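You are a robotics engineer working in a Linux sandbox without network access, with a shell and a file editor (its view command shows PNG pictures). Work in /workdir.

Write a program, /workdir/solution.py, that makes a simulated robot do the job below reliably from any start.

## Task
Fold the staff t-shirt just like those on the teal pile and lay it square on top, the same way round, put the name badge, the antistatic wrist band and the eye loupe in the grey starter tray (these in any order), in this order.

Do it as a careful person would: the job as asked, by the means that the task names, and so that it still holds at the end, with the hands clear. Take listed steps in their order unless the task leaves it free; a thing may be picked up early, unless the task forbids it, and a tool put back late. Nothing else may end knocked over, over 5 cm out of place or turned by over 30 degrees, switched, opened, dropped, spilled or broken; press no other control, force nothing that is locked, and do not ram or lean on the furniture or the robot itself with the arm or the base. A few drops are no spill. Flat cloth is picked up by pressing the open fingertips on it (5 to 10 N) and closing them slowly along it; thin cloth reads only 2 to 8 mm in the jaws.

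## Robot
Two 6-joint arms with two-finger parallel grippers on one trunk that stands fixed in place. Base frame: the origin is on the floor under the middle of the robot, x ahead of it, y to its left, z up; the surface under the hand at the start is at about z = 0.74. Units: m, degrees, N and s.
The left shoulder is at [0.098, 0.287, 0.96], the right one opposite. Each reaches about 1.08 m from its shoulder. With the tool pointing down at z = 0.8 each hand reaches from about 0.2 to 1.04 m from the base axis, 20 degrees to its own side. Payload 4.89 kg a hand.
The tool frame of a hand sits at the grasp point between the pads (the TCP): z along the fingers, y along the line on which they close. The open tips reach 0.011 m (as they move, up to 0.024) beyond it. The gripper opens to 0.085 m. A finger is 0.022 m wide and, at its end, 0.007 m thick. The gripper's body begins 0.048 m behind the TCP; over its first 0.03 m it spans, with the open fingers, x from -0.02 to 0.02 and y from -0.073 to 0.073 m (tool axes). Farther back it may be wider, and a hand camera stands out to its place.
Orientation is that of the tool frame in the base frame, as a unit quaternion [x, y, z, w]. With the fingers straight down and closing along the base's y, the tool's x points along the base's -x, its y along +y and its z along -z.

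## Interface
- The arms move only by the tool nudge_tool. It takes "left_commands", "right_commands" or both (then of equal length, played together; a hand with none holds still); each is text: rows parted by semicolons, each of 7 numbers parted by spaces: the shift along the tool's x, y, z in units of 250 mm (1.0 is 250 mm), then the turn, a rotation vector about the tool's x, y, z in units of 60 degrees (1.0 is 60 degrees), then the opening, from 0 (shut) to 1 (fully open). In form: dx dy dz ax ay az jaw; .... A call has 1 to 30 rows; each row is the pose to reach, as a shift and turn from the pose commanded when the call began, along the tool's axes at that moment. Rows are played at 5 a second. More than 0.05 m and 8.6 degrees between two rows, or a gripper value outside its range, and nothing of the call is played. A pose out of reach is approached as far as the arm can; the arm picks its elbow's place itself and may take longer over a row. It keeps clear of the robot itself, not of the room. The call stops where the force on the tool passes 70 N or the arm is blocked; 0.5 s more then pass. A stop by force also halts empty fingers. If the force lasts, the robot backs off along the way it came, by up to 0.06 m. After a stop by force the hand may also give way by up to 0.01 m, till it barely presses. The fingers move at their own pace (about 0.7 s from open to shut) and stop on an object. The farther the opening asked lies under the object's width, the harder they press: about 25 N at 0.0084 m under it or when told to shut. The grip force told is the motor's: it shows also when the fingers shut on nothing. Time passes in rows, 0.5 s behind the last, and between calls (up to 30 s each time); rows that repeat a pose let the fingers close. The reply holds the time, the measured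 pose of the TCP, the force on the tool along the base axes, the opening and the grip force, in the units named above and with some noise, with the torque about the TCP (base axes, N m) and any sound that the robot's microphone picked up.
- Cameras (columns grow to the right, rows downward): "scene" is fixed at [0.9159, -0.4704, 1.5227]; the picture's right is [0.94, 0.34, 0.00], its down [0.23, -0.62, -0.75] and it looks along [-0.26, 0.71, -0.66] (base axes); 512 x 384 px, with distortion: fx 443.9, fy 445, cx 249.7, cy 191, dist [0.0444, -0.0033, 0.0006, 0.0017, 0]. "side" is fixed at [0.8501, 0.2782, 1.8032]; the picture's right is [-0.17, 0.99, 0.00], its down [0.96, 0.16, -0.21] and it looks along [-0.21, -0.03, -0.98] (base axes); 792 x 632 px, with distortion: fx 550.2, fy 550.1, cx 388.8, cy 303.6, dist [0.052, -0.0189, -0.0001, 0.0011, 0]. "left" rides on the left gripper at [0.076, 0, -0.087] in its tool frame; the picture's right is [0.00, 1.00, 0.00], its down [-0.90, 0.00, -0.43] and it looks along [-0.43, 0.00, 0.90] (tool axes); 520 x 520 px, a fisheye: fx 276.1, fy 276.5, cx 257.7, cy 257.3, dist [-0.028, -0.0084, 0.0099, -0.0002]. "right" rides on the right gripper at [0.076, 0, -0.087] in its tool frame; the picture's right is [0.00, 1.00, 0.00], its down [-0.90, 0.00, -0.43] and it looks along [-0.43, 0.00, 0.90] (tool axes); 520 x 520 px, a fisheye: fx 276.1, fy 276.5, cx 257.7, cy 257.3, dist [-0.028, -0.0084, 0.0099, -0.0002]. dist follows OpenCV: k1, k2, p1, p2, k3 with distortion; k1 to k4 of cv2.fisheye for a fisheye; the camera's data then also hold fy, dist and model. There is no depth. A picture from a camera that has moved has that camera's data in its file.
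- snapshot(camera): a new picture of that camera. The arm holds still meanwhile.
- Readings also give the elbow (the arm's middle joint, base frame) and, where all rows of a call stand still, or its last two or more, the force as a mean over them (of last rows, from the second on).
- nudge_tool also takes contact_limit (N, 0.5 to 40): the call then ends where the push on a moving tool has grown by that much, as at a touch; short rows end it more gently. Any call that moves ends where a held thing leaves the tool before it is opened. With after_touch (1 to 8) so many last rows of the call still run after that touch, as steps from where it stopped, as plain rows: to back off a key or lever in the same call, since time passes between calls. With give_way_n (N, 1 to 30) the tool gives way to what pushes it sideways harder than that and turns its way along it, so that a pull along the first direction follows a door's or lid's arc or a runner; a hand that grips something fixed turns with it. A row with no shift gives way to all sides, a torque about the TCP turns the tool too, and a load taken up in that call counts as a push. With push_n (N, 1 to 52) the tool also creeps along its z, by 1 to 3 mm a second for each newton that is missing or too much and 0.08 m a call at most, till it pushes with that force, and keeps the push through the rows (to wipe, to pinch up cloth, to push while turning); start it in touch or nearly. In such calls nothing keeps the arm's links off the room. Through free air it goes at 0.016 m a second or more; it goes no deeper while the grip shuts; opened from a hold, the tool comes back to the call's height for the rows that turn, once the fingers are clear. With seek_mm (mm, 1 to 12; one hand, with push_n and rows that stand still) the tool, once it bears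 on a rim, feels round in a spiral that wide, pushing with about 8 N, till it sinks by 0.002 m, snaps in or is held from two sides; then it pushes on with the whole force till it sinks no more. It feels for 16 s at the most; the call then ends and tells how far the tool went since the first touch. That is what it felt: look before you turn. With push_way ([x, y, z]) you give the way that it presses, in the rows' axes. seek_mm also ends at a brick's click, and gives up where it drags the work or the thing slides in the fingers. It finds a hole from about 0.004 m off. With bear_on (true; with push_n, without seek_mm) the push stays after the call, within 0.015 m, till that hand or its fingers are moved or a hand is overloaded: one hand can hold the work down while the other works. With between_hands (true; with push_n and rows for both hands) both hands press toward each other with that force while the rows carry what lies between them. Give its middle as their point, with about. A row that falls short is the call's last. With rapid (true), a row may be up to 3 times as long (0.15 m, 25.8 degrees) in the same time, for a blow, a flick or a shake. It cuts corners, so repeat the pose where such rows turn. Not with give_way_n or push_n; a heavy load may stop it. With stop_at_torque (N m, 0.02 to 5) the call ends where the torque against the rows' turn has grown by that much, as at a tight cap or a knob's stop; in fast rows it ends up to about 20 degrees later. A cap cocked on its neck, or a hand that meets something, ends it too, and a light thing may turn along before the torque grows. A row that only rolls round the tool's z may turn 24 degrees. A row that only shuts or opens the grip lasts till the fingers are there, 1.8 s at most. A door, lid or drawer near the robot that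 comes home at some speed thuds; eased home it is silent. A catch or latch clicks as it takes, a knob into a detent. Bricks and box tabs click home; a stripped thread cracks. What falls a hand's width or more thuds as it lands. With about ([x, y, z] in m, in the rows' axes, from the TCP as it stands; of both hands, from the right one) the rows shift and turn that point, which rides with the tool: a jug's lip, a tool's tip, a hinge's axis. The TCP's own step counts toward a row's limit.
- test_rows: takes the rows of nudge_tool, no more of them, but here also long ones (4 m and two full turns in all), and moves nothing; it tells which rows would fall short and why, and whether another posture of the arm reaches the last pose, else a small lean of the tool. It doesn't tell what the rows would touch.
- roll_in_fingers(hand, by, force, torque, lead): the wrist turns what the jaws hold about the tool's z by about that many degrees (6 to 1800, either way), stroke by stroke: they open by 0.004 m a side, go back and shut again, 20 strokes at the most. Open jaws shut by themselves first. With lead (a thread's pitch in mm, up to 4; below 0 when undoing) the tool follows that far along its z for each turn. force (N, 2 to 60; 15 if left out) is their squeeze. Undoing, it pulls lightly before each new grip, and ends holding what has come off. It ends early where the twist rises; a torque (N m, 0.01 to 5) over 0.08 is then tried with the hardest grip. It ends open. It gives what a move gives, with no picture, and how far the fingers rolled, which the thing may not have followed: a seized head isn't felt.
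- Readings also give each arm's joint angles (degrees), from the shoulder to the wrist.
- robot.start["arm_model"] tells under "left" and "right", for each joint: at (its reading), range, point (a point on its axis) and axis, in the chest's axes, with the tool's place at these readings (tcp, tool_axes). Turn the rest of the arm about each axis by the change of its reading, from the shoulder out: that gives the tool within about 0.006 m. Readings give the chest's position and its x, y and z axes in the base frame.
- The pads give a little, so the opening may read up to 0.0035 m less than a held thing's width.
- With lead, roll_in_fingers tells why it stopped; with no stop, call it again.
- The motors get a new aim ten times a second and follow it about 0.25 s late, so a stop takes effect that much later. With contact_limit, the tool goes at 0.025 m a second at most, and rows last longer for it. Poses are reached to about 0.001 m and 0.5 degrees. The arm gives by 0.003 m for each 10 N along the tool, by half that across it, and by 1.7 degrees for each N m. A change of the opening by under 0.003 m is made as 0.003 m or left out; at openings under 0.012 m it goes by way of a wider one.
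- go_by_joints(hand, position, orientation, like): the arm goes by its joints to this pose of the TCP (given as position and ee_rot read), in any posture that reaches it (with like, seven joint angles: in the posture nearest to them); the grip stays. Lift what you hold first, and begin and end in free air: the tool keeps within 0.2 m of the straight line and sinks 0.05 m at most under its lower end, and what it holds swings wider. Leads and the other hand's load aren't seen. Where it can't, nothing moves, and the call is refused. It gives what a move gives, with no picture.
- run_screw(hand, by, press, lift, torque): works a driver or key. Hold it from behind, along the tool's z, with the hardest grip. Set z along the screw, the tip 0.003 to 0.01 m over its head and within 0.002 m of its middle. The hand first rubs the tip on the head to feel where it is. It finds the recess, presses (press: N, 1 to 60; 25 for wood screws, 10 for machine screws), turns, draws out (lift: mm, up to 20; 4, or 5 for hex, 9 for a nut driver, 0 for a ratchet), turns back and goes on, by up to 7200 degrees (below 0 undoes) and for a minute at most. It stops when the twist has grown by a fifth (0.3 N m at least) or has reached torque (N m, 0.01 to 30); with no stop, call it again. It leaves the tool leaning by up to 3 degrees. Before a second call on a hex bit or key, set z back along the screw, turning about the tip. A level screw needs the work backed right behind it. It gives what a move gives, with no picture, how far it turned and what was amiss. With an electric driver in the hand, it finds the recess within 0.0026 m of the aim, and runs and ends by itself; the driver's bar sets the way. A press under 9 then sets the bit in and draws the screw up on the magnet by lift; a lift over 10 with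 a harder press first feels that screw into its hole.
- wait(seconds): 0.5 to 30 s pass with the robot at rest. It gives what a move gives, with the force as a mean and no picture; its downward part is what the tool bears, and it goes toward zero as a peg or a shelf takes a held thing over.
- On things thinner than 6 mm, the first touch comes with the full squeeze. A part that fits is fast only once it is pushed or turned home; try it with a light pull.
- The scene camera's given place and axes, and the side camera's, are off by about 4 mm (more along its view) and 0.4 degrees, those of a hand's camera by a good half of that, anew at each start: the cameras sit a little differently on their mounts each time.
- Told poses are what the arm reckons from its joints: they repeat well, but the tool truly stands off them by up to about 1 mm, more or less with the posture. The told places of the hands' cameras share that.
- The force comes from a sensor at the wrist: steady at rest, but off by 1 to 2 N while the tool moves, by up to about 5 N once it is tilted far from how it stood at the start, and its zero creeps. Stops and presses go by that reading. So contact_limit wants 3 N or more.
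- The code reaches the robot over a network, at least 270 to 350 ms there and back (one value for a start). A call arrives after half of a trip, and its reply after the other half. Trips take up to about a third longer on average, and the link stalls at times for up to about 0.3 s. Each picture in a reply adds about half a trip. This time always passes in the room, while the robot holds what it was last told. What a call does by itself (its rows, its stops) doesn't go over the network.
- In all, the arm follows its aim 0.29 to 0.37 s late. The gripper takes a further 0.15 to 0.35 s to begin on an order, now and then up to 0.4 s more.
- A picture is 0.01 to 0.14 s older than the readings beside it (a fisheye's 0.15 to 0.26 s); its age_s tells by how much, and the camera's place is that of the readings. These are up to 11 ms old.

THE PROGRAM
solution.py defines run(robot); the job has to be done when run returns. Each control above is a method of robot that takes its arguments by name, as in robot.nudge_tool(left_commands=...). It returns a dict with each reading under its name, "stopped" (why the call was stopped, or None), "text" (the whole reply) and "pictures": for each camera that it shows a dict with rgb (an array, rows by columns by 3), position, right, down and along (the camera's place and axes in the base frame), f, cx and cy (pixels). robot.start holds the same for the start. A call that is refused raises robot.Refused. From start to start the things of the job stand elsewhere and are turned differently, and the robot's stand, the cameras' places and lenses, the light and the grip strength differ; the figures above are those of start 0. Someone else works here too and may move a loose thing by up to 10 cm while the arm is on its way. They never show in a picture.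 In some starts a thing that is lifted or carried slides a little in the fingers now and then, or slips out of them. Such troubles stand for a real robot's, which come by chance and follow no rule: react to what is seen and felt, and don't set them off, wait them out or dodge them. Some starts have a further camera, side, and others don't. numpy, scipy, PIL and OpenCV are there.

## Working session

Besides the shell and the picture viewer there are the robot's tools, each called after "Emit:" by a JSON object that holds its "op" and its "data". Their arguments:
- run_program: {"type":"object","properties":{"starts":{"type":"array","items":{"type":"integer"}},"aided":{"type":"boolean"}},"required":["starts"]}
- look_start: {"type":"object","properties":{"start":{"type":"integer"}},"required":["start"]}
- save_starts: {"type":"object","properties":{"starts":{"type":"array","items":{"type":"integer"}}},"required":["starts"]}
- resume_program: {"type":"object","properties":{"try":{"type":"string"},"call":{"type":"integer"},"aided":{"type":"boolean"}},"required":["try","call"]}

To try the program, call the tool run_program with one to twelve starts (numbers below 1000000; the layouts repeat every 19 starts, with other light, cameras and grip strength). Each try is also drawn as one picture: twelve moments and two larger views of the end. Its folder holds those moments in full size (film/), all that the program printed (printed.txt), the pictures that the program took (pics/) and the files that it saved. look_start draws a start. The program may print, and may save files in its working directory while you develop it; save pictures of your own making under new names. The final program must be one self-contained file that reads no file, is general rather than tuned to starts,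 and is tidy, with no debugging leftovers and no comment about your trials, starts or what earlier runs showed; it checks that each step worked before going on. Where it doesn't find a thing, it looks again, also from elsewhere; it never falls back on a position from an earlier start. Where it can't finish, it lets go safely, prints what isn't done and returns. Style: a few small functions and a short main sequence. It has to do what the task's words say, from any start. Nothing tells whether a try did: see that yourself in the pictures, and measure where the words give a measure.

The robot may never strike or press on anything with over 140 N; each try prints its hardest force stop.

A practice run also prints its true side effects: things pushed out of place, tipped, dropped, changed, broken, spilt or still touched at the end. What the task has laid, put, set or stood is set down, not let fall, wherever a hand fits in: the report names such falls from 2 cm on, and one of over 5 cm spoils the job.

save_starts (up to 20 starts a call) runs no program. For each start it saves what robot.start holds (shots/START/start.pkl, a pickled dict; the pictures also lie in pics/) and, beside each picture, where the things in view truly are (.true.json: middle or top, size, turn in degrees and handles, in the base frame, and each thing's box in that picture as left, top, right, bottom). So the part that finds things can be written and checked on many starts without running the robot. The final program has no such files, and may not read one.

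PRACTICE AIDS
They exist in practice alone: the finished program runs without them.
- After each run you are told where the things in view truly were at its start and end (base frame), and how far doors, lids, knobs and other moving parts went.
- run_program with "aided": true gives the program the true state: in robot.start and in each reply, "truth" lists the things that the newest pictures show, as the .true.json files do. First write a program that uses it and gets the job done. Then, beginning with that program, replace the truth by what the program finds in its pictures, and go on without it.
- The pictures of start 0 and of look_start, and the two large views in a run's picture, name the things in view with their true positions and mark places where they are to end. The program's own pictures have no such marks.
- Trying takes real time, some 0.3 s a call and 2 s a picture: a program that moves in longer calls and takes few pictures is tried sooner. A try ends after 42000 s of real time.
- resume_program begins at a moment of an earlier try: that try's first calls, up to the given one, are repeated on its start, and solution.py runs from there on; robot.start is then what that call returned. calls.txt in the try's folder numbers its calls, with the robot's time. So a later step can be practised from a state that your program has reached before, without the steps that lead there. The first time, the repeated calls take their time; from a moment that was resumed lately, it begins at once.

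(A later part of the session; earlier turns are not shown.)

View /tmp/m.jpg

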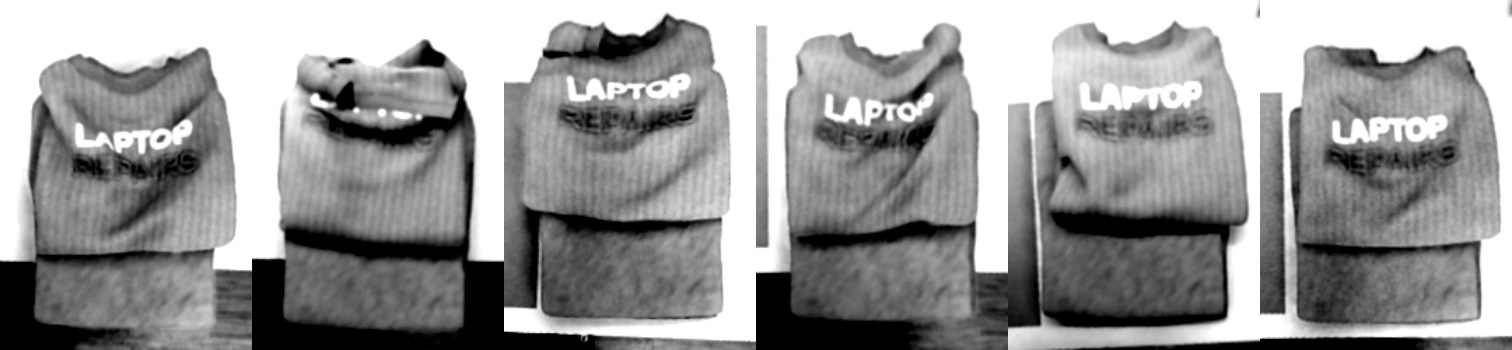

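```bash
cd /workdir; wc -l src/*; cat src/a_head.py src/dbg.py src/b_arm.py
```

```text
    45 src/a_head.py
   195 src/b_arm.py
   206 src/c_see.py
   403 src/d_shirt.py
    36 src/dbg.py
   151 src/e_things.py
    45 src/f_main.py
    83 src/x1.py
   174 src/x2.py
   193 src/x3.py
    11 src/x4.py
    11 src/x5.py
    23 src/x6.py
    32 src/x7.py
    15 src/x8.py
    19 src/x9.py
  1642 total
"""Fold the staff t-shirt onto its pile, then put the three small things in the starter tray."""
from functools import partial
from typing import NamedTuple

import cv2
import numpy as np
from scipy import ndimage, stats
from scipy.spatial.transform import Rotation, Slerp
import time, pickle  # DBG

TABLE = 0.74          # height of the bench top
CELL = 0.002          # pixel size of the top views
SIDE = {'left': 1, 'right': -1}
TIP = 0.024           # how far the shut fingertips reach beyond the TCP

# Half of the flat shirt's outline: (distance from its middle line, distance below the collar's tips).
NECK, COLLAR, SHOULDER = (0.077, 0.0), (0.090, 0.015), (0.207, 0.075)
CUFF_TOP, CUFF_LOW, ARMPIT, HEM = (0.357, 0.186), (0.281, 0.305), (0.235, 0.287), (0.235, 0.692)
SLEEVE = [COLLAR, SHOULDER, CUFF_TOP, CUFF_LOW, ARMPIT, (0.235, 0.35)]


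class Trouble(Exception):
    """A step did not have the result that it should have."""


def unit(v):
    return np.asarray(v, float) / (np.linalg.norm(v) + 1e-12)


def heading(v):
    return np.degrees(np.arctan2(v[1], v[0]))


def ray(degrees):
    return np.array([np.cos(np.radians(degrees)), np.sin(np.radians(degrees))])


def wrap(degrees, period=360):
    return (degrees + period / 2) % period - period / 2


def above(xy, height):
    return np.array([xy[0], xy[1], TABLE + height])


# DBG-BEGIN
QUIET = False
T0 = time.time()
COUNT = [0]
CALLS = [0]
def log(*a):
    if not QUIET:
        print(*[np.round(x, 3).tolist() if isinstance(x, (np.ndarray, float, np.floating)) else x for x in a], flush=True)
def note(*a):
    if not QUIET:
        open('trace.txt', 'a').write('# ' + ' '.join(str(np.round(np.asarray(x, float), 3).tolist() if isinstance(x, (np.ndarray, float, np.floating)) else x) for x in a) + '\n')
def trace(arms, options):
    s = arms.state
    line = '   t=%.1f/%.0f ' % (s['time_s'], time.time() - T0) + ' '.join('%s%s f%s w%.1f' % (h[0], np.round(s[h + '_position'], 3).tolist(), s[h + '_ft_force'], s[h + '_grip_width'] * 1000) for h in SIDE) + ' %s %s' % (options or '', (s['stopped'] or '')[:120])
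    for t in s.get('truth') or []:
        if 'neck' in t:
            line += '\n        own %s neck %s open %s top %s corners %s' % (t['own_corners'], t['neck'], t['lies_open'], t['top_z'], t['corners'])
    if not QUIET:
        open('trace.txt', 'a').write(line + '\n')
def show(tag, view, mask=None, lines=(), points=()):
    im = np.clip(view.rgb - 2, 0, 255).astype(np.uint8)[..., ::-1].copy()
    im[~view.seen] //= 2
    if mask is not None:
        im[mask & ~ndimage.binary_erosion(mask)] = (0, 255, 255)
    px = lambda xy: np.rint(np.moveaxis(view.index(xy), 0, -1)[..., ::-1]).astype(np.int32)
    for line in lines:
        cv2.polylines(im, [px(np.array(line))], False, (0, 0, 255), 1)
    for p in points:
        cv2.circle(im, tuple(int(v) for v in px(np.array(p[:2]))), 3, (255, 0, 255), -1)
    COUNT[0] += 1
    cv2.imwrite('v%02d_%s.png' % (COUNT[0], tag), im[::-1, ::-1])
OUTLINE = [(0, 0.02), NECK, COLLAR, SHOULDER, CUFF_TOP, CUFF_LOW, ARMPIT, HEM]
OUTLINE = OUTLINE + [(-u, v) for u, v in OUTLINE[::-1]]
# DBG-END


# ---------------------------------------------------------------- arms

def tool(yaw=0.0, tilt=0.0, toward=0.0):
    """Fingers down, turned by yaw (0: closing along y), then tipped by tilt toward a heading."""
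    axis = np.append(ray(toward - 90), 0)
    return Rotation.from_rotvec(axis * tilt, degrees=True) * Rotation.from_euler('z', yaw, degrees=True) \
        * Rotation.from_quat([0, 1, 0, 0])


def bearing(hand, p):
    return heading([p[0] - 0.06, p[1] - 0.42 * SIDE[hand]])


def wrist(p, rot):
    return p - rot.apply([0, 0, 0.242 + TIP])


def fits(hand, p, rot):
    """Whether the arm reaches this pose and keeps within the robot's own width on the wall's side."""
    root = np.array([0.06, 0.42 * SIDE[hand], 0.96])
    z, joint = rot.apply([0, 0, 1]), wrist(p, rot) - root
    swing = heading(joint) + SIDE[hand] * np.degrees(np.arcsin(min(1, 0.134 / np.hypot(*joint[:2]))))
    ahead, across = np.append(ray(swing), 0), np.append(ray(swing + 90), 0)
    link = unit(np.cross(z, across))
    out, up = (joint - 0.1 * link) @ ahead, (joint - 0.1 * link)[2]
    span = np.hypot(out, up)
    if not 0.2 < span < 0.802:
        return False
    elbow = 0.425 * np.cos(np.arctan2(up, out) + np.arccos((span ** 2 + 0.027) / (0.85 * span)))
    roll = np.degrees(np.arctan2(rot.apply([1, 0, 0]) @ np.cross(link, z), -rot.apply([1, 0, 0]) @ link))
    return abs(roll) < 165 and root[1] + max(out * ahead[1], elbow * ahead[1]) < 0.485


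def reaching(hand, p, yaw, wish=0, toward=None):
    """The tool orientation with this yaw, leaning (outward) as nearly as wished, in which the hand gets to p, if any."""
    toward = bearing(hand, p) if toward is None else toward
    tilts = sorted(range(-30, 91, 3), key=lambda tilt: abs(tilt - wish))
    rots = (tool(yaw, tilt, toward) for tilt in tilts)
    return next((rot for rot in rots if all(fits(hand, point, rot) for point in np.atleast_2d(p))), None)


def pinching(hand, p, closing, yaw_near, wrists):
    """The (yaw, orientation) that gets to p and closes most nearly along a heading, with level tips."""
    first = yaw_near + wrap(closing - 90 - yaw_near, 180)
    choices = [(abs(change) + 1.5 * abs(tilt) + abs(flip) / 6 + 35 * (tilt > 33), first + change + flip, tilt)
               for change in range(-90, 91, 10) for flip in (-180, 0, 180)
               for tilt in range(-60, 43, 3)]    # the camera is on top for a negative tilt
    for _, yaw, tilt in sorted(choices):
        rot = tool(yaw, tilt, yaw)
        if max(abs(yaw), abs(yaw - bearing(hand, p))) < 178 and fits(hand, p, rot) \
                and all(np.linalg.norm(wrist(p, rot) - other) > 0.21 for other in wrists):
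            return yaw, rot
    raise Trouble('the cloth is out of reach')


class Arms:
    """The robot's two hands, moved along straight legs; a hand's place is that of its shut fingertips."""

    def __init__(self, robot):
        self.robot, self.state = robot, robot.start
        self.jaw = {hand: min(1.0, self.width(hand) / 0.085) for hand in SIDE}
        self.jaw = {hand: 0.0 if self.state[hand + '_grasp_force'] > 3 else self.jaw[hand] for hand in SIDE}  # DBG
        self.yaw = {hand: 0.0 for hand in SIDE}

    def place(self, hand):
        return self.state[hand + '_position'] + self.rot(hand).apply([0, 0, TIP])

    def rot(self, hand):
        return Rotation.from_quat(self.state[hand + '_ee_rot'])

    def width(self, hand):
        return self.state[hand + '_grip_width']

    def picture(self, camera):
        return self.robot.snapshot(camera=camera)['pictures'][camera]

    def play(self, paths, **options):
        """Play lists of (position, orientation, opening), one per hand; returns why it stopped, if it did."""
        first = 0
        while first < len(next(iter(paths.values()))):
            commands = {}
            for hand, path in paths.items():
                back, tcp = self.rot(hand).inv(), self.state[hand + '_position']
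                rows = [[*back.apply(p - rot.apply([0, 0, TIP]) - tcp) / 0.25,
                         *(back * rot).as_rotvec(degrees=True) / 60, jaw] for p, rot, jaw in path[first:first + 30]]
                commands[hand + '_commands'] = '; '.join(' '.join('%.5f' % v for v in row) for row in rows)
                self.jaw[hand] = rows[-1][-1]
            try:
                self.state = self.robot.nudge_tool(**commands, **options)
            except self.robot.Refused as refusal:
                raise Trouble(refusal) from None
            trace(self, options)  # DBG
            stopped = self.state['stopped']
            if stopped and 'left the tool' in stopped and all(self.jaw[hand] == 1 for hand in paths):
                first += np.argmin([np.linalg.norm(p - self.place(hand)) for p, *_ in path[first:first + 30]])
            elif stopped:
                return stopped
            elif 'out of reach' in self.state['text']:
                log(self.state['text'].split('out of reach')[1][:130])  # DBG
                raise Trouble('an arm cannot follow its path')
            else:
                first += 30
        return None

    def go(self, *legs, **options):
        """Each leg gives per hand a dict of at, jaw, and rot or yaw, tilt and toward; and perhaps its step or rows."""
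        hands = [hand for hand in SIDE if any(hand in leg for leg in legs)]
        paths = {hand: [(self.place(hand), self.rot(hand), self.jaw[hand])] for hand in hands}
        for leg in legs:
            goals, rows = {}, leg.get('rows', 1)
            for hand in hands:
                aim, (p, rot, jaw) = leg.get(hand, {}), paths[hand][-1]
                self.yaw[hand] = aim.get('yaw', self.yaw[hand])
                at = np.array(aim.get('at', p), float)
                turned = aim.get('rot', rot)
                if 'at' in aim and 'rot' not in aim:
                    turned = reaching(hand, at, self.yaw[hand], aim.get('tilt', 0), aim.get('toward'))
                if turned is None:
                    raise Trouble(f'{at.round(2)} is out of reach for the {hand} hand')
                goals[hand] = at, turned, aim.get('jaw', jaw)
                rows = max(rows, np.linalg.norm(at - p) / leg.get('step', 0.044),
                           np.degrees((rot.inv() * turned).magnitude()) / 8)
            for hand, (at, turned, jaw) in goals.items():
                p, rot, _ = paths[hand][-1]
                between = Slerp([0, 1], Rotation.concatenate([rot, turned]))
                paths[hand] += [(p + (at - p) * t, between(t), jaw)
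                                for t in np.linspace(0, 1, int(np.ceil(rows)) + 1)[1:]]
        stopped = self.play({hand: path[1:] for hand, path in paths.items()}, **options)
        if stopped and 'contact_limit' not in options:
            raise Trouble(stopped)
        return stopped

    def press(self, shifts, opening):
        """Bear straight down on the cloth while the jaws close along it and each hand makes its level shift."""
        ways = [self.rot(hand).inv().apply([0, 0, -1]) for hand in shifts]
        if ways[0] @ ways[-1] < 0.97:
            for hand, shift in shifts.items():
                self.press({hand: shift}, opening)
            return
        shares = [0, *np.linspace(0, 1, 8 if np.any(list(shifts.values())) else 4), 1]
        self.play({hand: [(self.place(hand) + [*shift * share, 0], self.rot(hand), opening * (1 - share)) for share in shares]
                   for hand, shift in shifts.items()}, push_n=7, push_way=unit(sum(ways)).round(4).tolist())

    def pinch(self, opening=0.5, least=0.0015, follow=0.0, **spots):
        """Pinch up cloth; a spot is a place on its surface and a heading, into the cloth, along which to close.

        The hands follow that heading by a given way meanwhile, so that their inner fingers drag less.
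        """
        over, near, wrists = {}, {}, []
        for hand, (p, closing) in spots.items():
            yaw, rot = pinching(hand, p, closing, self.yaw[hand], wrists)
            wrists.append(wrist(p, rot))
            over[hand] = dict(at=p + [0, 0, 0.07], yaw=yaw, rot=rot, jaw=opening)
            near[hand] = dict(at=p + [0, 0, 0.002], rot=rot)
        self.go(over, {**near, 'step': 0.02})
        self.press({hand: follow * ray(closing) for hand, (_, closing) in spots.items()}, opening)
        log('pinch', *[round(self.width(hand) * 1000, 1) for hand in spots])  # DBG
        for hand, (p, closing) in spots.items():
            if self.width(hand) < least:
                deeper, wider = p + [*0.008 * ray(closing), 0.002], min(1, opening + 0.15)
                self.go({hand: dict(at=p + [0, 0, 0.01], rot=self.rot(hand), jaw=wider), 'rows': 3},
                        {hand: dict(at=deeper, rot=self.rot(hand)), 'rows': 2})
                self.press({hand: follow * ray(closing)}, wider)
                log('again', round(self.width(hand) * 1000, 1))  # DBG
        self.check(*spots)

    def holds(self, hand):
        return self.jaw[hand] == 0 and self.width(hand) > 0.0006

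    def check(self, *hands):
        for hand in hands:
            if not self.holds(hand):
                raise Trouble(f'the {hand} hand holds no cloth')

    def let_go(self, *hands, opening=0.4, comb=(0, 0)):
        """Open the jaws, stroke the pinched edge flat by a level shift if asked, and draw them up and back."""
        stroke, rise = {'step': 0.015}, {}
        for hand, shift in zip(hands, np.broadcast_to(comb, (len(hands), 2))):
            rot, end = self.rot(hand), self.place(hand) + [*shift, 0]
            for leg, at in (stroke, end), (rise, end + [0, 0, 0.02] - rot.apply([0, 0, 0.07])):
                leg[hand] = dict(at=at, rot=rot) if fits(hand, at, rot) else dict(at=at)
        self.go({**{hand: dict(jaw=opening) for hand in hands}, 'rows': 3}, stroke, rise)

    def feel(self, hand, xy):
        """The height of what stands at a place."""
        self.go({hand: dict(at=above(xy, 0.11), yaw=0, jaw=0), 'rows': 4})
        self.go({hand: dict(at=above(xy, 0.005)), 'step': 0.004}, contact_limit=4)
        return self.place(hand)[2] - TABLE

    def look(self, hand, xy, height, tilt=0):
        """Take a hand over a place, and a picture from there."""
        self.go({hand: dict(at=above(xy, height), yaw=0, tilt=tilt, jaw=1), 'rows': 3}, {'rows': 2})
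        return self.picture(hand)
```

```bash
cd /workdir; cat src/d_shirt.py
```

```text
# ---------------------------------------------------------------- the shirt

STRIP = 0.665         # the shirt's length once its sides are folded in
INSET = 0.023         # how far inside its sides a folded shirt is pinched
PILE_PLAY = 0.018, 0.03       # how far the pile may stand off its goal, sideways and lengthways


class Bench:
    """The bench's front edge, the pile, and the free lane to the left of the pile in which the shirt is folded."""

    def __init__(self, arms):
        self.front = front_edge(View(arms.look('right', (0.55, -0.18), 0.5, 12), 0))
        self.near = max(self.front + 0.055, 0.38)
        tray, things = survey_things(arms, self.front)
        if not tray:
            raise Trouble('the tray is not to be seen')
        edges = [tray.world(np.multiply(TRAY.mark, (side, -1)) / 2)[1] for side in (-1, 1)]
        self.left = min(0.24, *edges, *[frame.origin[1] - 0.035 for frame in things.values() if frame]) - 0.015
        middle = search(arms, (self.front + 0.2, -0.18), middle_of_pile)
        height = arms.feel('right', middle)
        self.pile = Pile(arms.look('right', middle + [0.02, 0], 0.36), height)
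        lack = self.pile.home.origin[1] + self.pile.size[0] / 2 + 0.72 - self.left
        self.aside = self.pile.home.origin - [0, np.clip(lack, 0, 0.09)]
        note('bench', self.front, self.left, self.pile.home.origin, self.pile.size, self.pile.height, 'lack', lack)  # DBG

    def shirt_in(self, picture, height=0.004):
        """A view of the lane, the shirt's mask in it, and the mask of where the shirt could not be told."""
        view = View(picture, height)
        eye, xy = picture['position'], view.xy
        at_top = xy + (eye[:2] - xy) * self.pile.height / (eye[2] - TABLE)
        hidden = self.pile.covers(xy, 0.01) | self.pile.covers(at_top, 0.01) | (xy[..., 1] > self.left + 0.014)
        return view, view.cloth(hidden), hidden | ~view.seen


def survey(arms, xy, height=0.46):
    """A picture from the right hand, with the left one out of the way."""
    away = np.array([0.45, 0.3, 1.08])
    arms.go({'left': dict(at=(arms.place('left') + away) / 2)},
            {'left': dict(at=away, yaw=0), 'right': dict(at=above(xy, height), yaw=0, tilt=9, jaw=1)}, {'rows': 2})
    return arms.picture('right')


def search(arms, xy, finder):
    """What a finder makes of a picture from high over a place or, failing that, from beside it."""
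    for shift in (0, 0), (0.03, -0.25), (-0.06, 0.15):
        try:
            return finder(survey(arms, np.add(xy, shift), 0.52))
        except Trouble as trouble:
            missed = trouble
    raise missed


def slide_pile(arms, pile, goal):
    """Push the pile squarely by its lowest shirt, with the open fingers, until it is seen at the goal."""
    for _ in range(3):
        off = pile.home.local(goal) - pile.home.local(pile.frame.origin)
        axis = np.argmax(np.abs(off) / PILE_PLAY)
        if abs(off[axis]) < PILE_PLAY[axis]:
            return
        way = np.sign(off[axis]) * pile.home.axes[axis]
        start, end = (pile.frame.origin + way * (shift - pile.size[axis] / 2) for shift in (-0.04, abs(off[axis]) - 0.007))
        rot = reaching('right', [above(start, 0.14), above(start, 0)], wrap(heading(way) - 45, 180) + 45, 18, heading(way))
        arms.go({'right': dict(at=above(start, 0.14), rot=rot, jaw=1)},
                {'right': dict(at=above(start, -0.005), rot=rot), 'step': 0.025},
                {'right': dict(at=above(end, -0.005), rot=rot), 'step': 0.015})
        arms.go(*[{'right': dict(at=above(end - way * 0.025, height), rot=rot)} for height in (-0.002, 0.14)])
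        there = pile.frame.origin + way * abs(off[axis])
        pile.follow(arms.look('right', there + [0.02, 0], 0.36), there)
        log('slid', pile.frame.origin - goal, round(pile.frame.down, 1))  # DBG
    if np.linalg.norm(pile.frame.origin - goal) > 0.035:
        raise Trouble('the pile does not slide')


def move_pile(arms, pile, goal):
    """Slide the pile to a goal, making its way along the bench in line with its own place."""
    for y in pile.frame.origin[1], goal[1]:
        slide_pile(arms, pile, np.array([pile.home.origin[0], y]))
    slide_pile(arms, pile, goal)


def hang(arms, bench, hand, y):
    """Lift the shirt in one hand until it hangs clear of the bench; returns the x at which it hangs."""
    x = min(bench.front + 0.25, 0.74)
    rest = {'left': dict(at=[0.45, 0.3, 1.08]), 'right': dict(at=[0.5, -0.45, 1.08])}
    arms.go({**rest, hand: dict(at=[x - 0.02, arms.place(hand)[1] / 2 - 0.04, 1.1], yaw=-30 * SIDE[hand])},
            {hand: dict(at=[x, y, 1.53], tilt=72)}, {'rows': 3})
    arms.check(hand)
    return x


def trail(arms, bench):
    """Hang the shirt from the right hand and draw it out over the bench; returns the spot that hung lowest."""
    x = hang(arms, bench, 'right', 0.03)
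    arms.go({'right': dict(at=[x, -0.42, 1.12], yaw=10, tilt=21), 'left': dict(at=[x - 0.02, 0.08, 1.02], yaw=0, jaw=1)})
    arms.check('right')
    view, cloth, _ = bench.shirt_in(arms.picture('left'))
    spot = tip_of(view, cloth, (x, 9))
    show('trail', view, cloth, points=[spot[0]])  # DBG
    if spot[0][1] > -0.16:
        return spot
    arms.go({'right': dict(at=[x, -0.44, 0.8])})
    arms.let_go('right')
    return tip_of(*bench.shirt_in(survey(arms, (x, -0.2)))[:2], (x, 9))


def stretch(arms, most):
    """Move the right hand away from the left until the cloth between them is taut; returns their distance."""
    left = arms.place('left')
    arms.go({'right': dict(at=left + most * unit(arms.place('right') - left), rot=arms.rot('right'))}, contact_limit=3.5)
    arms.check('left', 'right')
    return np.linalg.norm(arms.place('right') - left)


def lay_diagonal(arms, bench):
    """Spread the shirt between the hands and lay it down, the left hand holding on; returns its Frame if face up."""
    x, y = np.clip(bench.front + 0.48, 0.77, 0.99), min(0.2, bench.left + 0.02)
    span = min(0.67, np.linalg.norm(arms.place('left') - arms.place('right')) + 0.06)
    arms.go({'left': dict(at=arms.place('left') + [0, 0, 0.25])},
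            {'left': dict(at=[x, y, 1.23], yaw=-70, tilt=45), 'right': dict(at=[x, y - span, 1.23], yaw=40, tilt=45)})
    span = stretch(arms, 0.74)
    arms.go({'left': dict(at=[x, y, 1.14], tilt=45), 'right': dict(at=[x, y - span, 1.14], tilt=45)},
            {'left': dict(at=[x - 0.39, y, 0.79]), 'right': dict(at=[x - 0.39, y - span + 0.01, 0.81])})
    arms.let_go('right')
    view, cloth, blind = bench.shirt_in(arms.look('right', (x - 0.17, y - 0.45), 0.42, 6))
    top = [*mirrored([NECK, COLLAR, SHOULDER]), (0, 0.02), NECK, *SLEEVE]
    shirt, miss = match_outline(view, cloth, blind, top, Frame((x - 0.09, y - 0.61), 136), 0.12, 24)
    if cloth.sum() * view.cell ** 2 < 0.05:
        raise Trouble('the shirt has slid off the bench')
    log('diagonal', miss, len(view.lettering(cloth)[0]))  # DBG
    show('diagonal', view, cloth, [shirt.world(top)], [shirt.world((0.14, 0.058))])  # DBG
    return shirt if miss < 0.008 and len(view.lettering(cloth)[0]) > 60 else None


def first_hold(bench, picture):
    """Where to pick the shirt up: by a cuff if a sleeve lies open, else by what sticks out most."""
    view, cloth, blind = bench.shirt_in(picture, 0.01)
    x, y = np.moveaxis(view.xy, -1, 0)
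    spot = cuff_of(view, cloth, blind) or lobe(view, cloth, (x > bench.front + 0.02) & (y < bench.left))
    show('heap', view, cloth, points=[spot[0]])  # DBG
    return spot


def take_by_side(arms, bench):
    """From any heap, end with the left hand on a corner of the hem and the right on the shoulder above it.

    A shirt held by a cuff hangs lowest by the opposite corner of the hem.
    """
    spot = None
    for _ in range(8):
        place, across = spot or search(arms, (bench.near + 0.15, -0.15), partial(first_hold, bench))
        arms.pinch(right=(above(place, 0.008), across))
        place, across = spot = trail(arms, bench)
        if not arms.holds('right'):
            continue
        arms.yaw['left'] = -60
        arms.pinch(left=(above(place, 0.004), across))
        shirt = lay_diagonal(arms, bench)
        if shirt:
            arms.yaw['right'] = 90
            arms.pinch(right=(above(shirt.world((0.14, 0.058)), 0.004), shirt.down + 90))
            return
        arms.go({'left': dict(at=above(arms.place('left'), 0.015))})
        arms.let_go('left')
        spot = None
    raise Trouble('the shirt does not open out')


def lay_flat(arms, bench):
    """Lay the shirt on its face along the lane, with the held side and its sleeve folded onto the back."""
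    near, hem, x = bench.near, bench.left - 0.005, min(bench.near + 0.5, 1.03)
    arms.go({'left': dict(at=[x - 0.3, hem, 1.1], yaw=-90), 'right': dict(at=[x - 0.15, hem - 0.55, 1.05], yaw=90)},
            {'left': dict(at=[x - 0.1, hem, 1.33], tilt=60), 'right': dict(at=[x - 0.1, hem - 0.58, 1.26], tilt=60)})
    y = hem - np.sqrt((stretch(arms, 0.66) - 0.025) ** 2 - 0.07 ** 2)

    def both(x, z, tilt, step=0.044):
        return {'left': dict(at=[x, hem, z + 0.07], tilt=tilt), 'right': dict(at=[x, y, z], tilt=tilt), 'step': step}
    arms.go(both(x, 1.25, 75), {'rows': 3}, both(x - 0.02, 1.2, 75), both(near + 0.22, 0.98, 45, 0.035),
            both(near, 0.755, 30, 0.03), {'left': dict(at=[near + 0.088, hem - 0.008, 0.755]), 'step': 0.02})
    arms.check('left', 'right')
    arms.let_go('left', comb=(0.035, 0))
    view, cloth, _ = bench.shirt_in(arms.picture('left'))
    spot, _ = tip_of(view, cloth, (near - 0.08, hem + 0.08))
    show('corner', view, cloth, points=[spot])  # DBG
    arms.pinch(left=(above(spot, 0.008), 0))
    ends = {'left': spot[1] + 0.004, 'right': y - 0.004}
    arms.go(*[{hand: dict(at=[near + ahead, ends[hand], z], tilt=21) for hand in SIDE} | {'step': 0.03}
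              for ahead, z in ((0.12, 0.91), (0.12, 0.91), (0.07, 0.81), (0, 0.755))])
    arms.check('left', 'right')
    arms.let_go('left', 'right')


def fold_over(arms, goals, height, comb, lean=0):
    """Carry pinched cloth up over its crease and down to the goals, the left hand leaning as asked; leave it there."""
    up, down = {'step': 0.033}, {'step': 0.03}
    for hand, goal in goals.items():
        start, tilt = arms.place(hand)[:2], lean * (hand == 'left')
        up[hand] = dict(at=above((start + goal) / 2, 0.44 * np.linalg.norm(goal - start)), tilt=tilt)
        down[hand] = dict(at=above(goal, height), tilt=tilt)
    arms.go(up, down)
    arms.check(*goals)
    arms.let_go(*goals, opening=0.5, comb=comb)


def fold_side(arms, bench):
    """Fold the flat shirt's far side and sleeve onto its back; returns a Frame at the middle of the strip."""
    view, cloth, blind = bench.shirt_in(survey(arms, (bench.near + 0.19, bench.left - 0.42)))
    side = [*SLEEVE, HEM, (-0.05, HEM[1])]
    shirt, miss = match_outline(view, cloth, blind, side, Frame((bench.near + 0.14, bench.left - 0.69), 90), 0.07, 12)
    show('flat', view, cloth, [shirt.world(side)])  # DBG
    width, span = bench.pile.size[0] - 0.01, (0.08, 0.62)
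    crease = edge(shirt, view.xy[cloth], 0, -1, span)
    log('flat', miss, round(shirt.down), 'crease', crease)  # DBG
    if miss > 0.009 or len(view.lettering(cloth)[0]) > 60 or np.abs(crease + width / 2).max() > 0.05:
        raise Trouble('the shirt does not lie flat on its face')
    ends = shirt.world(np.transpose([crease + width / 2, span]))
    strip = Frame(ends.mean(0), heading(ends[1] - ends[0]))
    cuff, across = tip_of(view, cloth, shirt.world(np.add(CUFF_TOP, (0.08, -0.015))))
    corner, _ = tip_of(view, cloth, shirt.world(np.add(HEM, 0.06)))
    arms.yaw.update(left=-90, right=0)
    arms.pinch(left=(above(corner, 0.004), strip.down + 90), right=(above(cuff, 0.004), across))
    goals = {hand: strip.world(strip.local(spot) * (-1, 1) + (width + slack, 0))
             for hand, spot, slack in (('left', corner, -0.025), ('right', cuff, 0.055))}
    fold_over(arms, goals, 0.018, -0.04 * strip.axes[0])
    return strip


class Folded:
    """A folded shirt as it is seen: a Frame at its middle, its widths at both ends, its length and its flaws."""

    def __init__(self, view, cloth, guess):
        self.points, self.frame = view.xy[cloth], guess
        for _ in range(3):
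            top, bottom = np.percentile(self.frame.local(self.points)[:, 1], (0.15, 99))
            span = top + 0.07, bottom - 0.03
            low, high = (edge(self.frame, self.points, 0, sign, span) for sign in (-1, 1))
            end = edge(self.frame, self.points, 1, 1, (low[1] + 0.03, high[1] - 0.03))
            slant = np.degrees(np.diff(low + high)[0] / np.diff(span)[0] / 2)
            self.frame = Frame(self.frame.world((np.mean([low, high]), (top + end.mean()) / 2)), self.frame.down - slant)
        self.widths, self.length, self.skew = high - low, end.mean() - top, end[1] - end[0]
        self.sticking = (np.abs(self.frame.local(self.points)) - (self.widths.mean() / 2, self.length / 2)).max()
        self.letters = np.vstack(view.lettering(cloth))

    def sides(self, v):
        """Where the left hand and the right pinch it at this level."""
        return np.array([edge(self.frame, self.points, 0, sign, (v - 0.02, v + 0.02)).mean() - sign * INSET
                         for sign in (-1, 1)])

    def corners(self, inside):
        """The spots for both hands, this far inside the end that is away from the collar."""
        us = self.sides(self.length / 2 - 0.04)
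        return dict(zip(SIDE, np.transpose([us, edge(self.frame, self.points, 1, 1, us) - inside])))


def measure(arms, bench, guess, length):
    """Look at the folded shirt, and make sure that it is square, about as wide as the pile and about this long."""
    view, cloth, _ = bench.shirt_in(survey(arms, guess.origin + [0.03, 0], 0.42), 0.01)
    tag = 'strip' if length > 0.5 else 'aside' if guess.down == 90 else 'double'; show(tag, view, cloth)  # DBG
    if cloth.sum() * view.cell ** 2 < 0.06:
        raise Trouble('the folded shirt is not to be seen')
    folded = Folded(view, cloth, guess)
    log(tag, round(folded.frame.down), 'w', folded.widths, 'l', folded.length, 'skew', folded.skew, 'out', folded.sticking)  # DBG
    flaws = [*(folded.widths + 0.008 - bench.pile.size[0]), folded.length - length, folded.skew, folded.sticking]
    if np.abs(flaws).max() > 0.04:
        raise Trouble('the shirt is not folded square')
    return folded


def take_across(arms, frame, spots, height, opening, follow=0.0):
    """Pinch a folded shirt at two spots, closing along its length."""
    arms.pinch(opening, 0.003, follow, **{hand: (above(frame.world(spot), height), frame.down + 180 * (spot[1] > 0))
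                                          for hand, spot in spots.items()})


def fold_hem(arms, strip):
    """Fold the strip's hem up to its shoulders; returns a Frame at about the middle of what that makes.

    Lifting the hem first draws the shoulders a hand's width nearer, into the left hand's reach.
    """
    spots, top = strip.corners(0.014), -strip.length / 2
    take_across(arms, strip.frame, spots, 0.007, 0.5)
    arms.go({hand: dict(at=arms.place(hand) + [0, 0, 0.215], tilt=21 * (hand == 'left')) for hand in SIDE} | {'step': 0.03})
    shift = strip.sides(top + 0.1).mean() - np.mean([u for u, _ in spots.values()])
    goals = {hand: strip.frame.world((u + shift + 0.004 * SIDE[hand], top + V['goal'])) for hand, (u, _) in spots.items()}
    fold_over(arms, goals, 0.025, -0.06 * strip.frame.axes[1], 21)
    return Frame(strip.frame.world((0, top + 0.26)), strip.frame.down)


def draw_aside(arms, bench, folded):
    """Draw the folded shirt by its fold to the lane's left end, to make room for the pile; returns its new Frame."""
    spots = folded.corners(0.018)
    take_across(arms, folded.frame, spots, 0.012, 0.5)
    goal = Frame((folded.frame.origin[0], bench.left - 0.01 - folded.length / 2), 90)
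    arms.go(*[{hand: dict(at=above(frame.world(spots[hand] + (0, shift)), height), tilt=12 * (hand == 'left')) for hand in SIDE} | {'step': 0.03}
              for frame, shift, height in ((folded.frame, 0.02, 0.04), (goal, -0.045, 0.035), (goal, -0.02, 0.02))])
    arms.check('left', 'right')
    arms.let_go('left', 'right', opening=0.5, comb=(0, 0.025))
    return goal


def pile_place(bench, folded):
    """Where the pile is beside the folded shirt, with its far corners in the left hand's reach."""
    y = folded.frame.origin[1] - (folded.length + bench.pile.size[0]) / 2 - 0.035
    x, home = np.sqrt(0.95 ** 2 - (0.3 - y) ** 2) - 0.06, bench.pile.home.origin[0]
    return np.array([np.clip(x, home - 0.11, home), y])


def abreast(middle, across, span, height, step=0.03, tilt=15, toward=None):
    """A leg that takes both hands to the ends of a level bar, which points from the left hand to the right."""
    half = span / 2 * ray(across)
    return {'left': dict(at=above(middle - half, height), yaw=across, tilt=tilt, toward=toward),
            'right': dict(at=above(middle + half, height), yaw=across), 'step': step}


def lay_on_pile(arms, pile, folded):
    """Hang the folded shirt by its shoulders and the hem on them, and lay it face up with its collar past the pile's end.

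    Returns how far along the pile its fold then lies.
    """
    depth, gap = max(2 * folded.length - STRIP + V['bite'], 0.08), V['gap']      # from the collar to just past the hem
    v, drop = depth - gap / 2 - folded.length / 2, folded.length - depth + 0.012
    us = folded.sides(v + 0.02)
    take_across(arms, folded.frame, {hand: (u, v) for hand, u in zip(SIDE, us)}, 0.014, gap / 0.085, V['follow'])
    span, first, last = np.ptp(us), folded.frame.down - 90, wrap(pile.frame.down + 90)
    end, high = -V['past'] - pile.size[1] / 2, pile.height + drop + 0.06
    lifted, start = folded.frame.world((0, v + 0.17)), pile.frame.world((0, end + drop + 0.02))
    arms.go(abreast(folded.frame.world((us.mean(), v + 0.09)), first, span, 0.17), abreast(lifted, first, span, high), {'rows': 3})
    arms.check('left', 'right')
    arms.go(*[abreast(lifted + (start - lifted) * t, first + (last - first) * t, span, high) for t in np.linspace(0, 1, 4)], {'rows': 5})
    arms.check('left', 'right')
    arms.go(*[abreast(pile.frame.world((0, end + short)), last, span, pile.height + height, 0.022)
              for short, height in ((drop + 0.02, drop + 0.01), (drop - 0.06, drop - 0.05), (0.25 * drop, 0.25 * drop + 0.035), (0, V['low']))])
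    arms.check('left', 'right')
    arms.let_go('left', 'right', opening=V['opening'], comb=-V['comb'] * pile.frame.axes[1])
    return end + drop - 0.01


def draw_back(arms, pile, folded, level):
    """Draw the shirt on the pile back by its fold, which pulls its shoulders out flat, until it lies square."""
    span, across = folded.widths[1] - 2 * INSET, wrap(pile.frame.down + 90)
    arms.yaw.update(left=across, right=across)
    arms.pinch(0.6, 0.003, **{hand: (above(pile.frame.world((SIDE[hand] * span / 2, level - 0.018)), pile.height + 0.018),
                                     pile.frame.down - 180) for hand in SIDE})
    goal = pile.size[1] / 2 - 0.024
    arms.go(*[abreast(pile.frame.world((0, v)), across, span, pile.height + height, 0.02, 36, across - 55)
              for v, height in ((level, 0.035), (goal - 0.02, 0.032), (goal, 0.02))])
    arms.check('left', 'right')
    arms.let_go('left', 'right', opening=0.5, comb=0.02 * pile.frame.axes[1])


def report(arms, pile, tag):  # DBG
    view = View(survey(arms, pile.frame.origin + [0.02, 0], 0.38), pile.height + 0.015)  # DBG
    box, cloth = np.array([[1, 1], [1, -1], [-1, -1], [-1, 1], [1, 1]]) / 2, view.cloth()  # DBG
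    show(tag, view, cloth, [pile.frame.world(box * pile.size)])  # DBG
    note('PILE', tag, pile.frame.origin, pile.frame.down, pile.size, pile.height)  # DBG
    local, white = pile.frame.local(view.xy[cloth]), pile.frame.local(view.lettering(cloth)[0])  # DBG
    log(tag, 'over', -local.min(0) - pile.size / 2, local.max(0) - pile.size / 2, 'print', *([white.mean(0)] if len(white) > 50 else []))  # DBG


def put_down(arms, bench):
    """Free the hands; if one still holds the shirt, it lowers it onto the lane's left end first."""
    holder = next((hand for hand in ('right', 'left') if arms.holds(hand)), None)
    arms.let_go(*[hand for hand in SIDE if hand != holder])
    if holder:
        y = bench.left - 0.15
        x = hang(arms, bench, holder, y)
        arms.go({holder: dict(at=[x, y - 0.07, TABLE + 0.08])})
        arms.let_go(holder)


def clear_pile(arms, bench):
    """Take the shirt away from the pile if it lies on it or close by."""
    pile = bench.pile
    view, cloth, _ = bench.shirt_in(survey(arms, pile.frame.origin + [0.02, 0.15]), 0.01)
    depth = depth_inside(view, cloth) * (view.xy[..., 0] > bench.front + 0.02)
    show('clear', view, cloth)  # DBG
    if depth.max() < 0.03:
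        spot = above(pile.frame.origin, pile.height + 0.015)
    elif pile.covers(view.xy[cloth], 0.06).any():
        spot = above(view.xy.reshape(-1, 2)[depth.argmax()], 0.02)
    else:
        return
    arms.pinch(0.7, right=(spot, 90))
    put_down(arms, bench)


def fold_onto_pile(arms, bench):
    """Fold the shirt face down in the lane, slide the pile up to it, and turn it over onto the pile."""
    pile, length = bench.pile, bench.pile.size[1] + 0.012
    if pile.frame.origin[1] > pile.home.origin[1] + 0.05:
        clear_pile(arms, bench)
    move_pile(arms, pile, bench.aside)
    take_by_side(arms, bench)
    lay_flat(arms, bench)
    strip = measure(arms, bench, fold_side(arms, bench), STRIP)
    folded = measure(arms, bench, fold_hem(arms, strip), length)
    folded = measure(arms, bench, draw_aside(arms, bench, folded), length)
    move_pile(arms, pile, pile_place(bench, folded))
    level = lay_on_pile(arms, pile, folded)
    report(arms, pile, 'past')  # DBG
    draw_back(arms, pile, folded, level)
    report(arms, pile, 'laid')  # DBG
```

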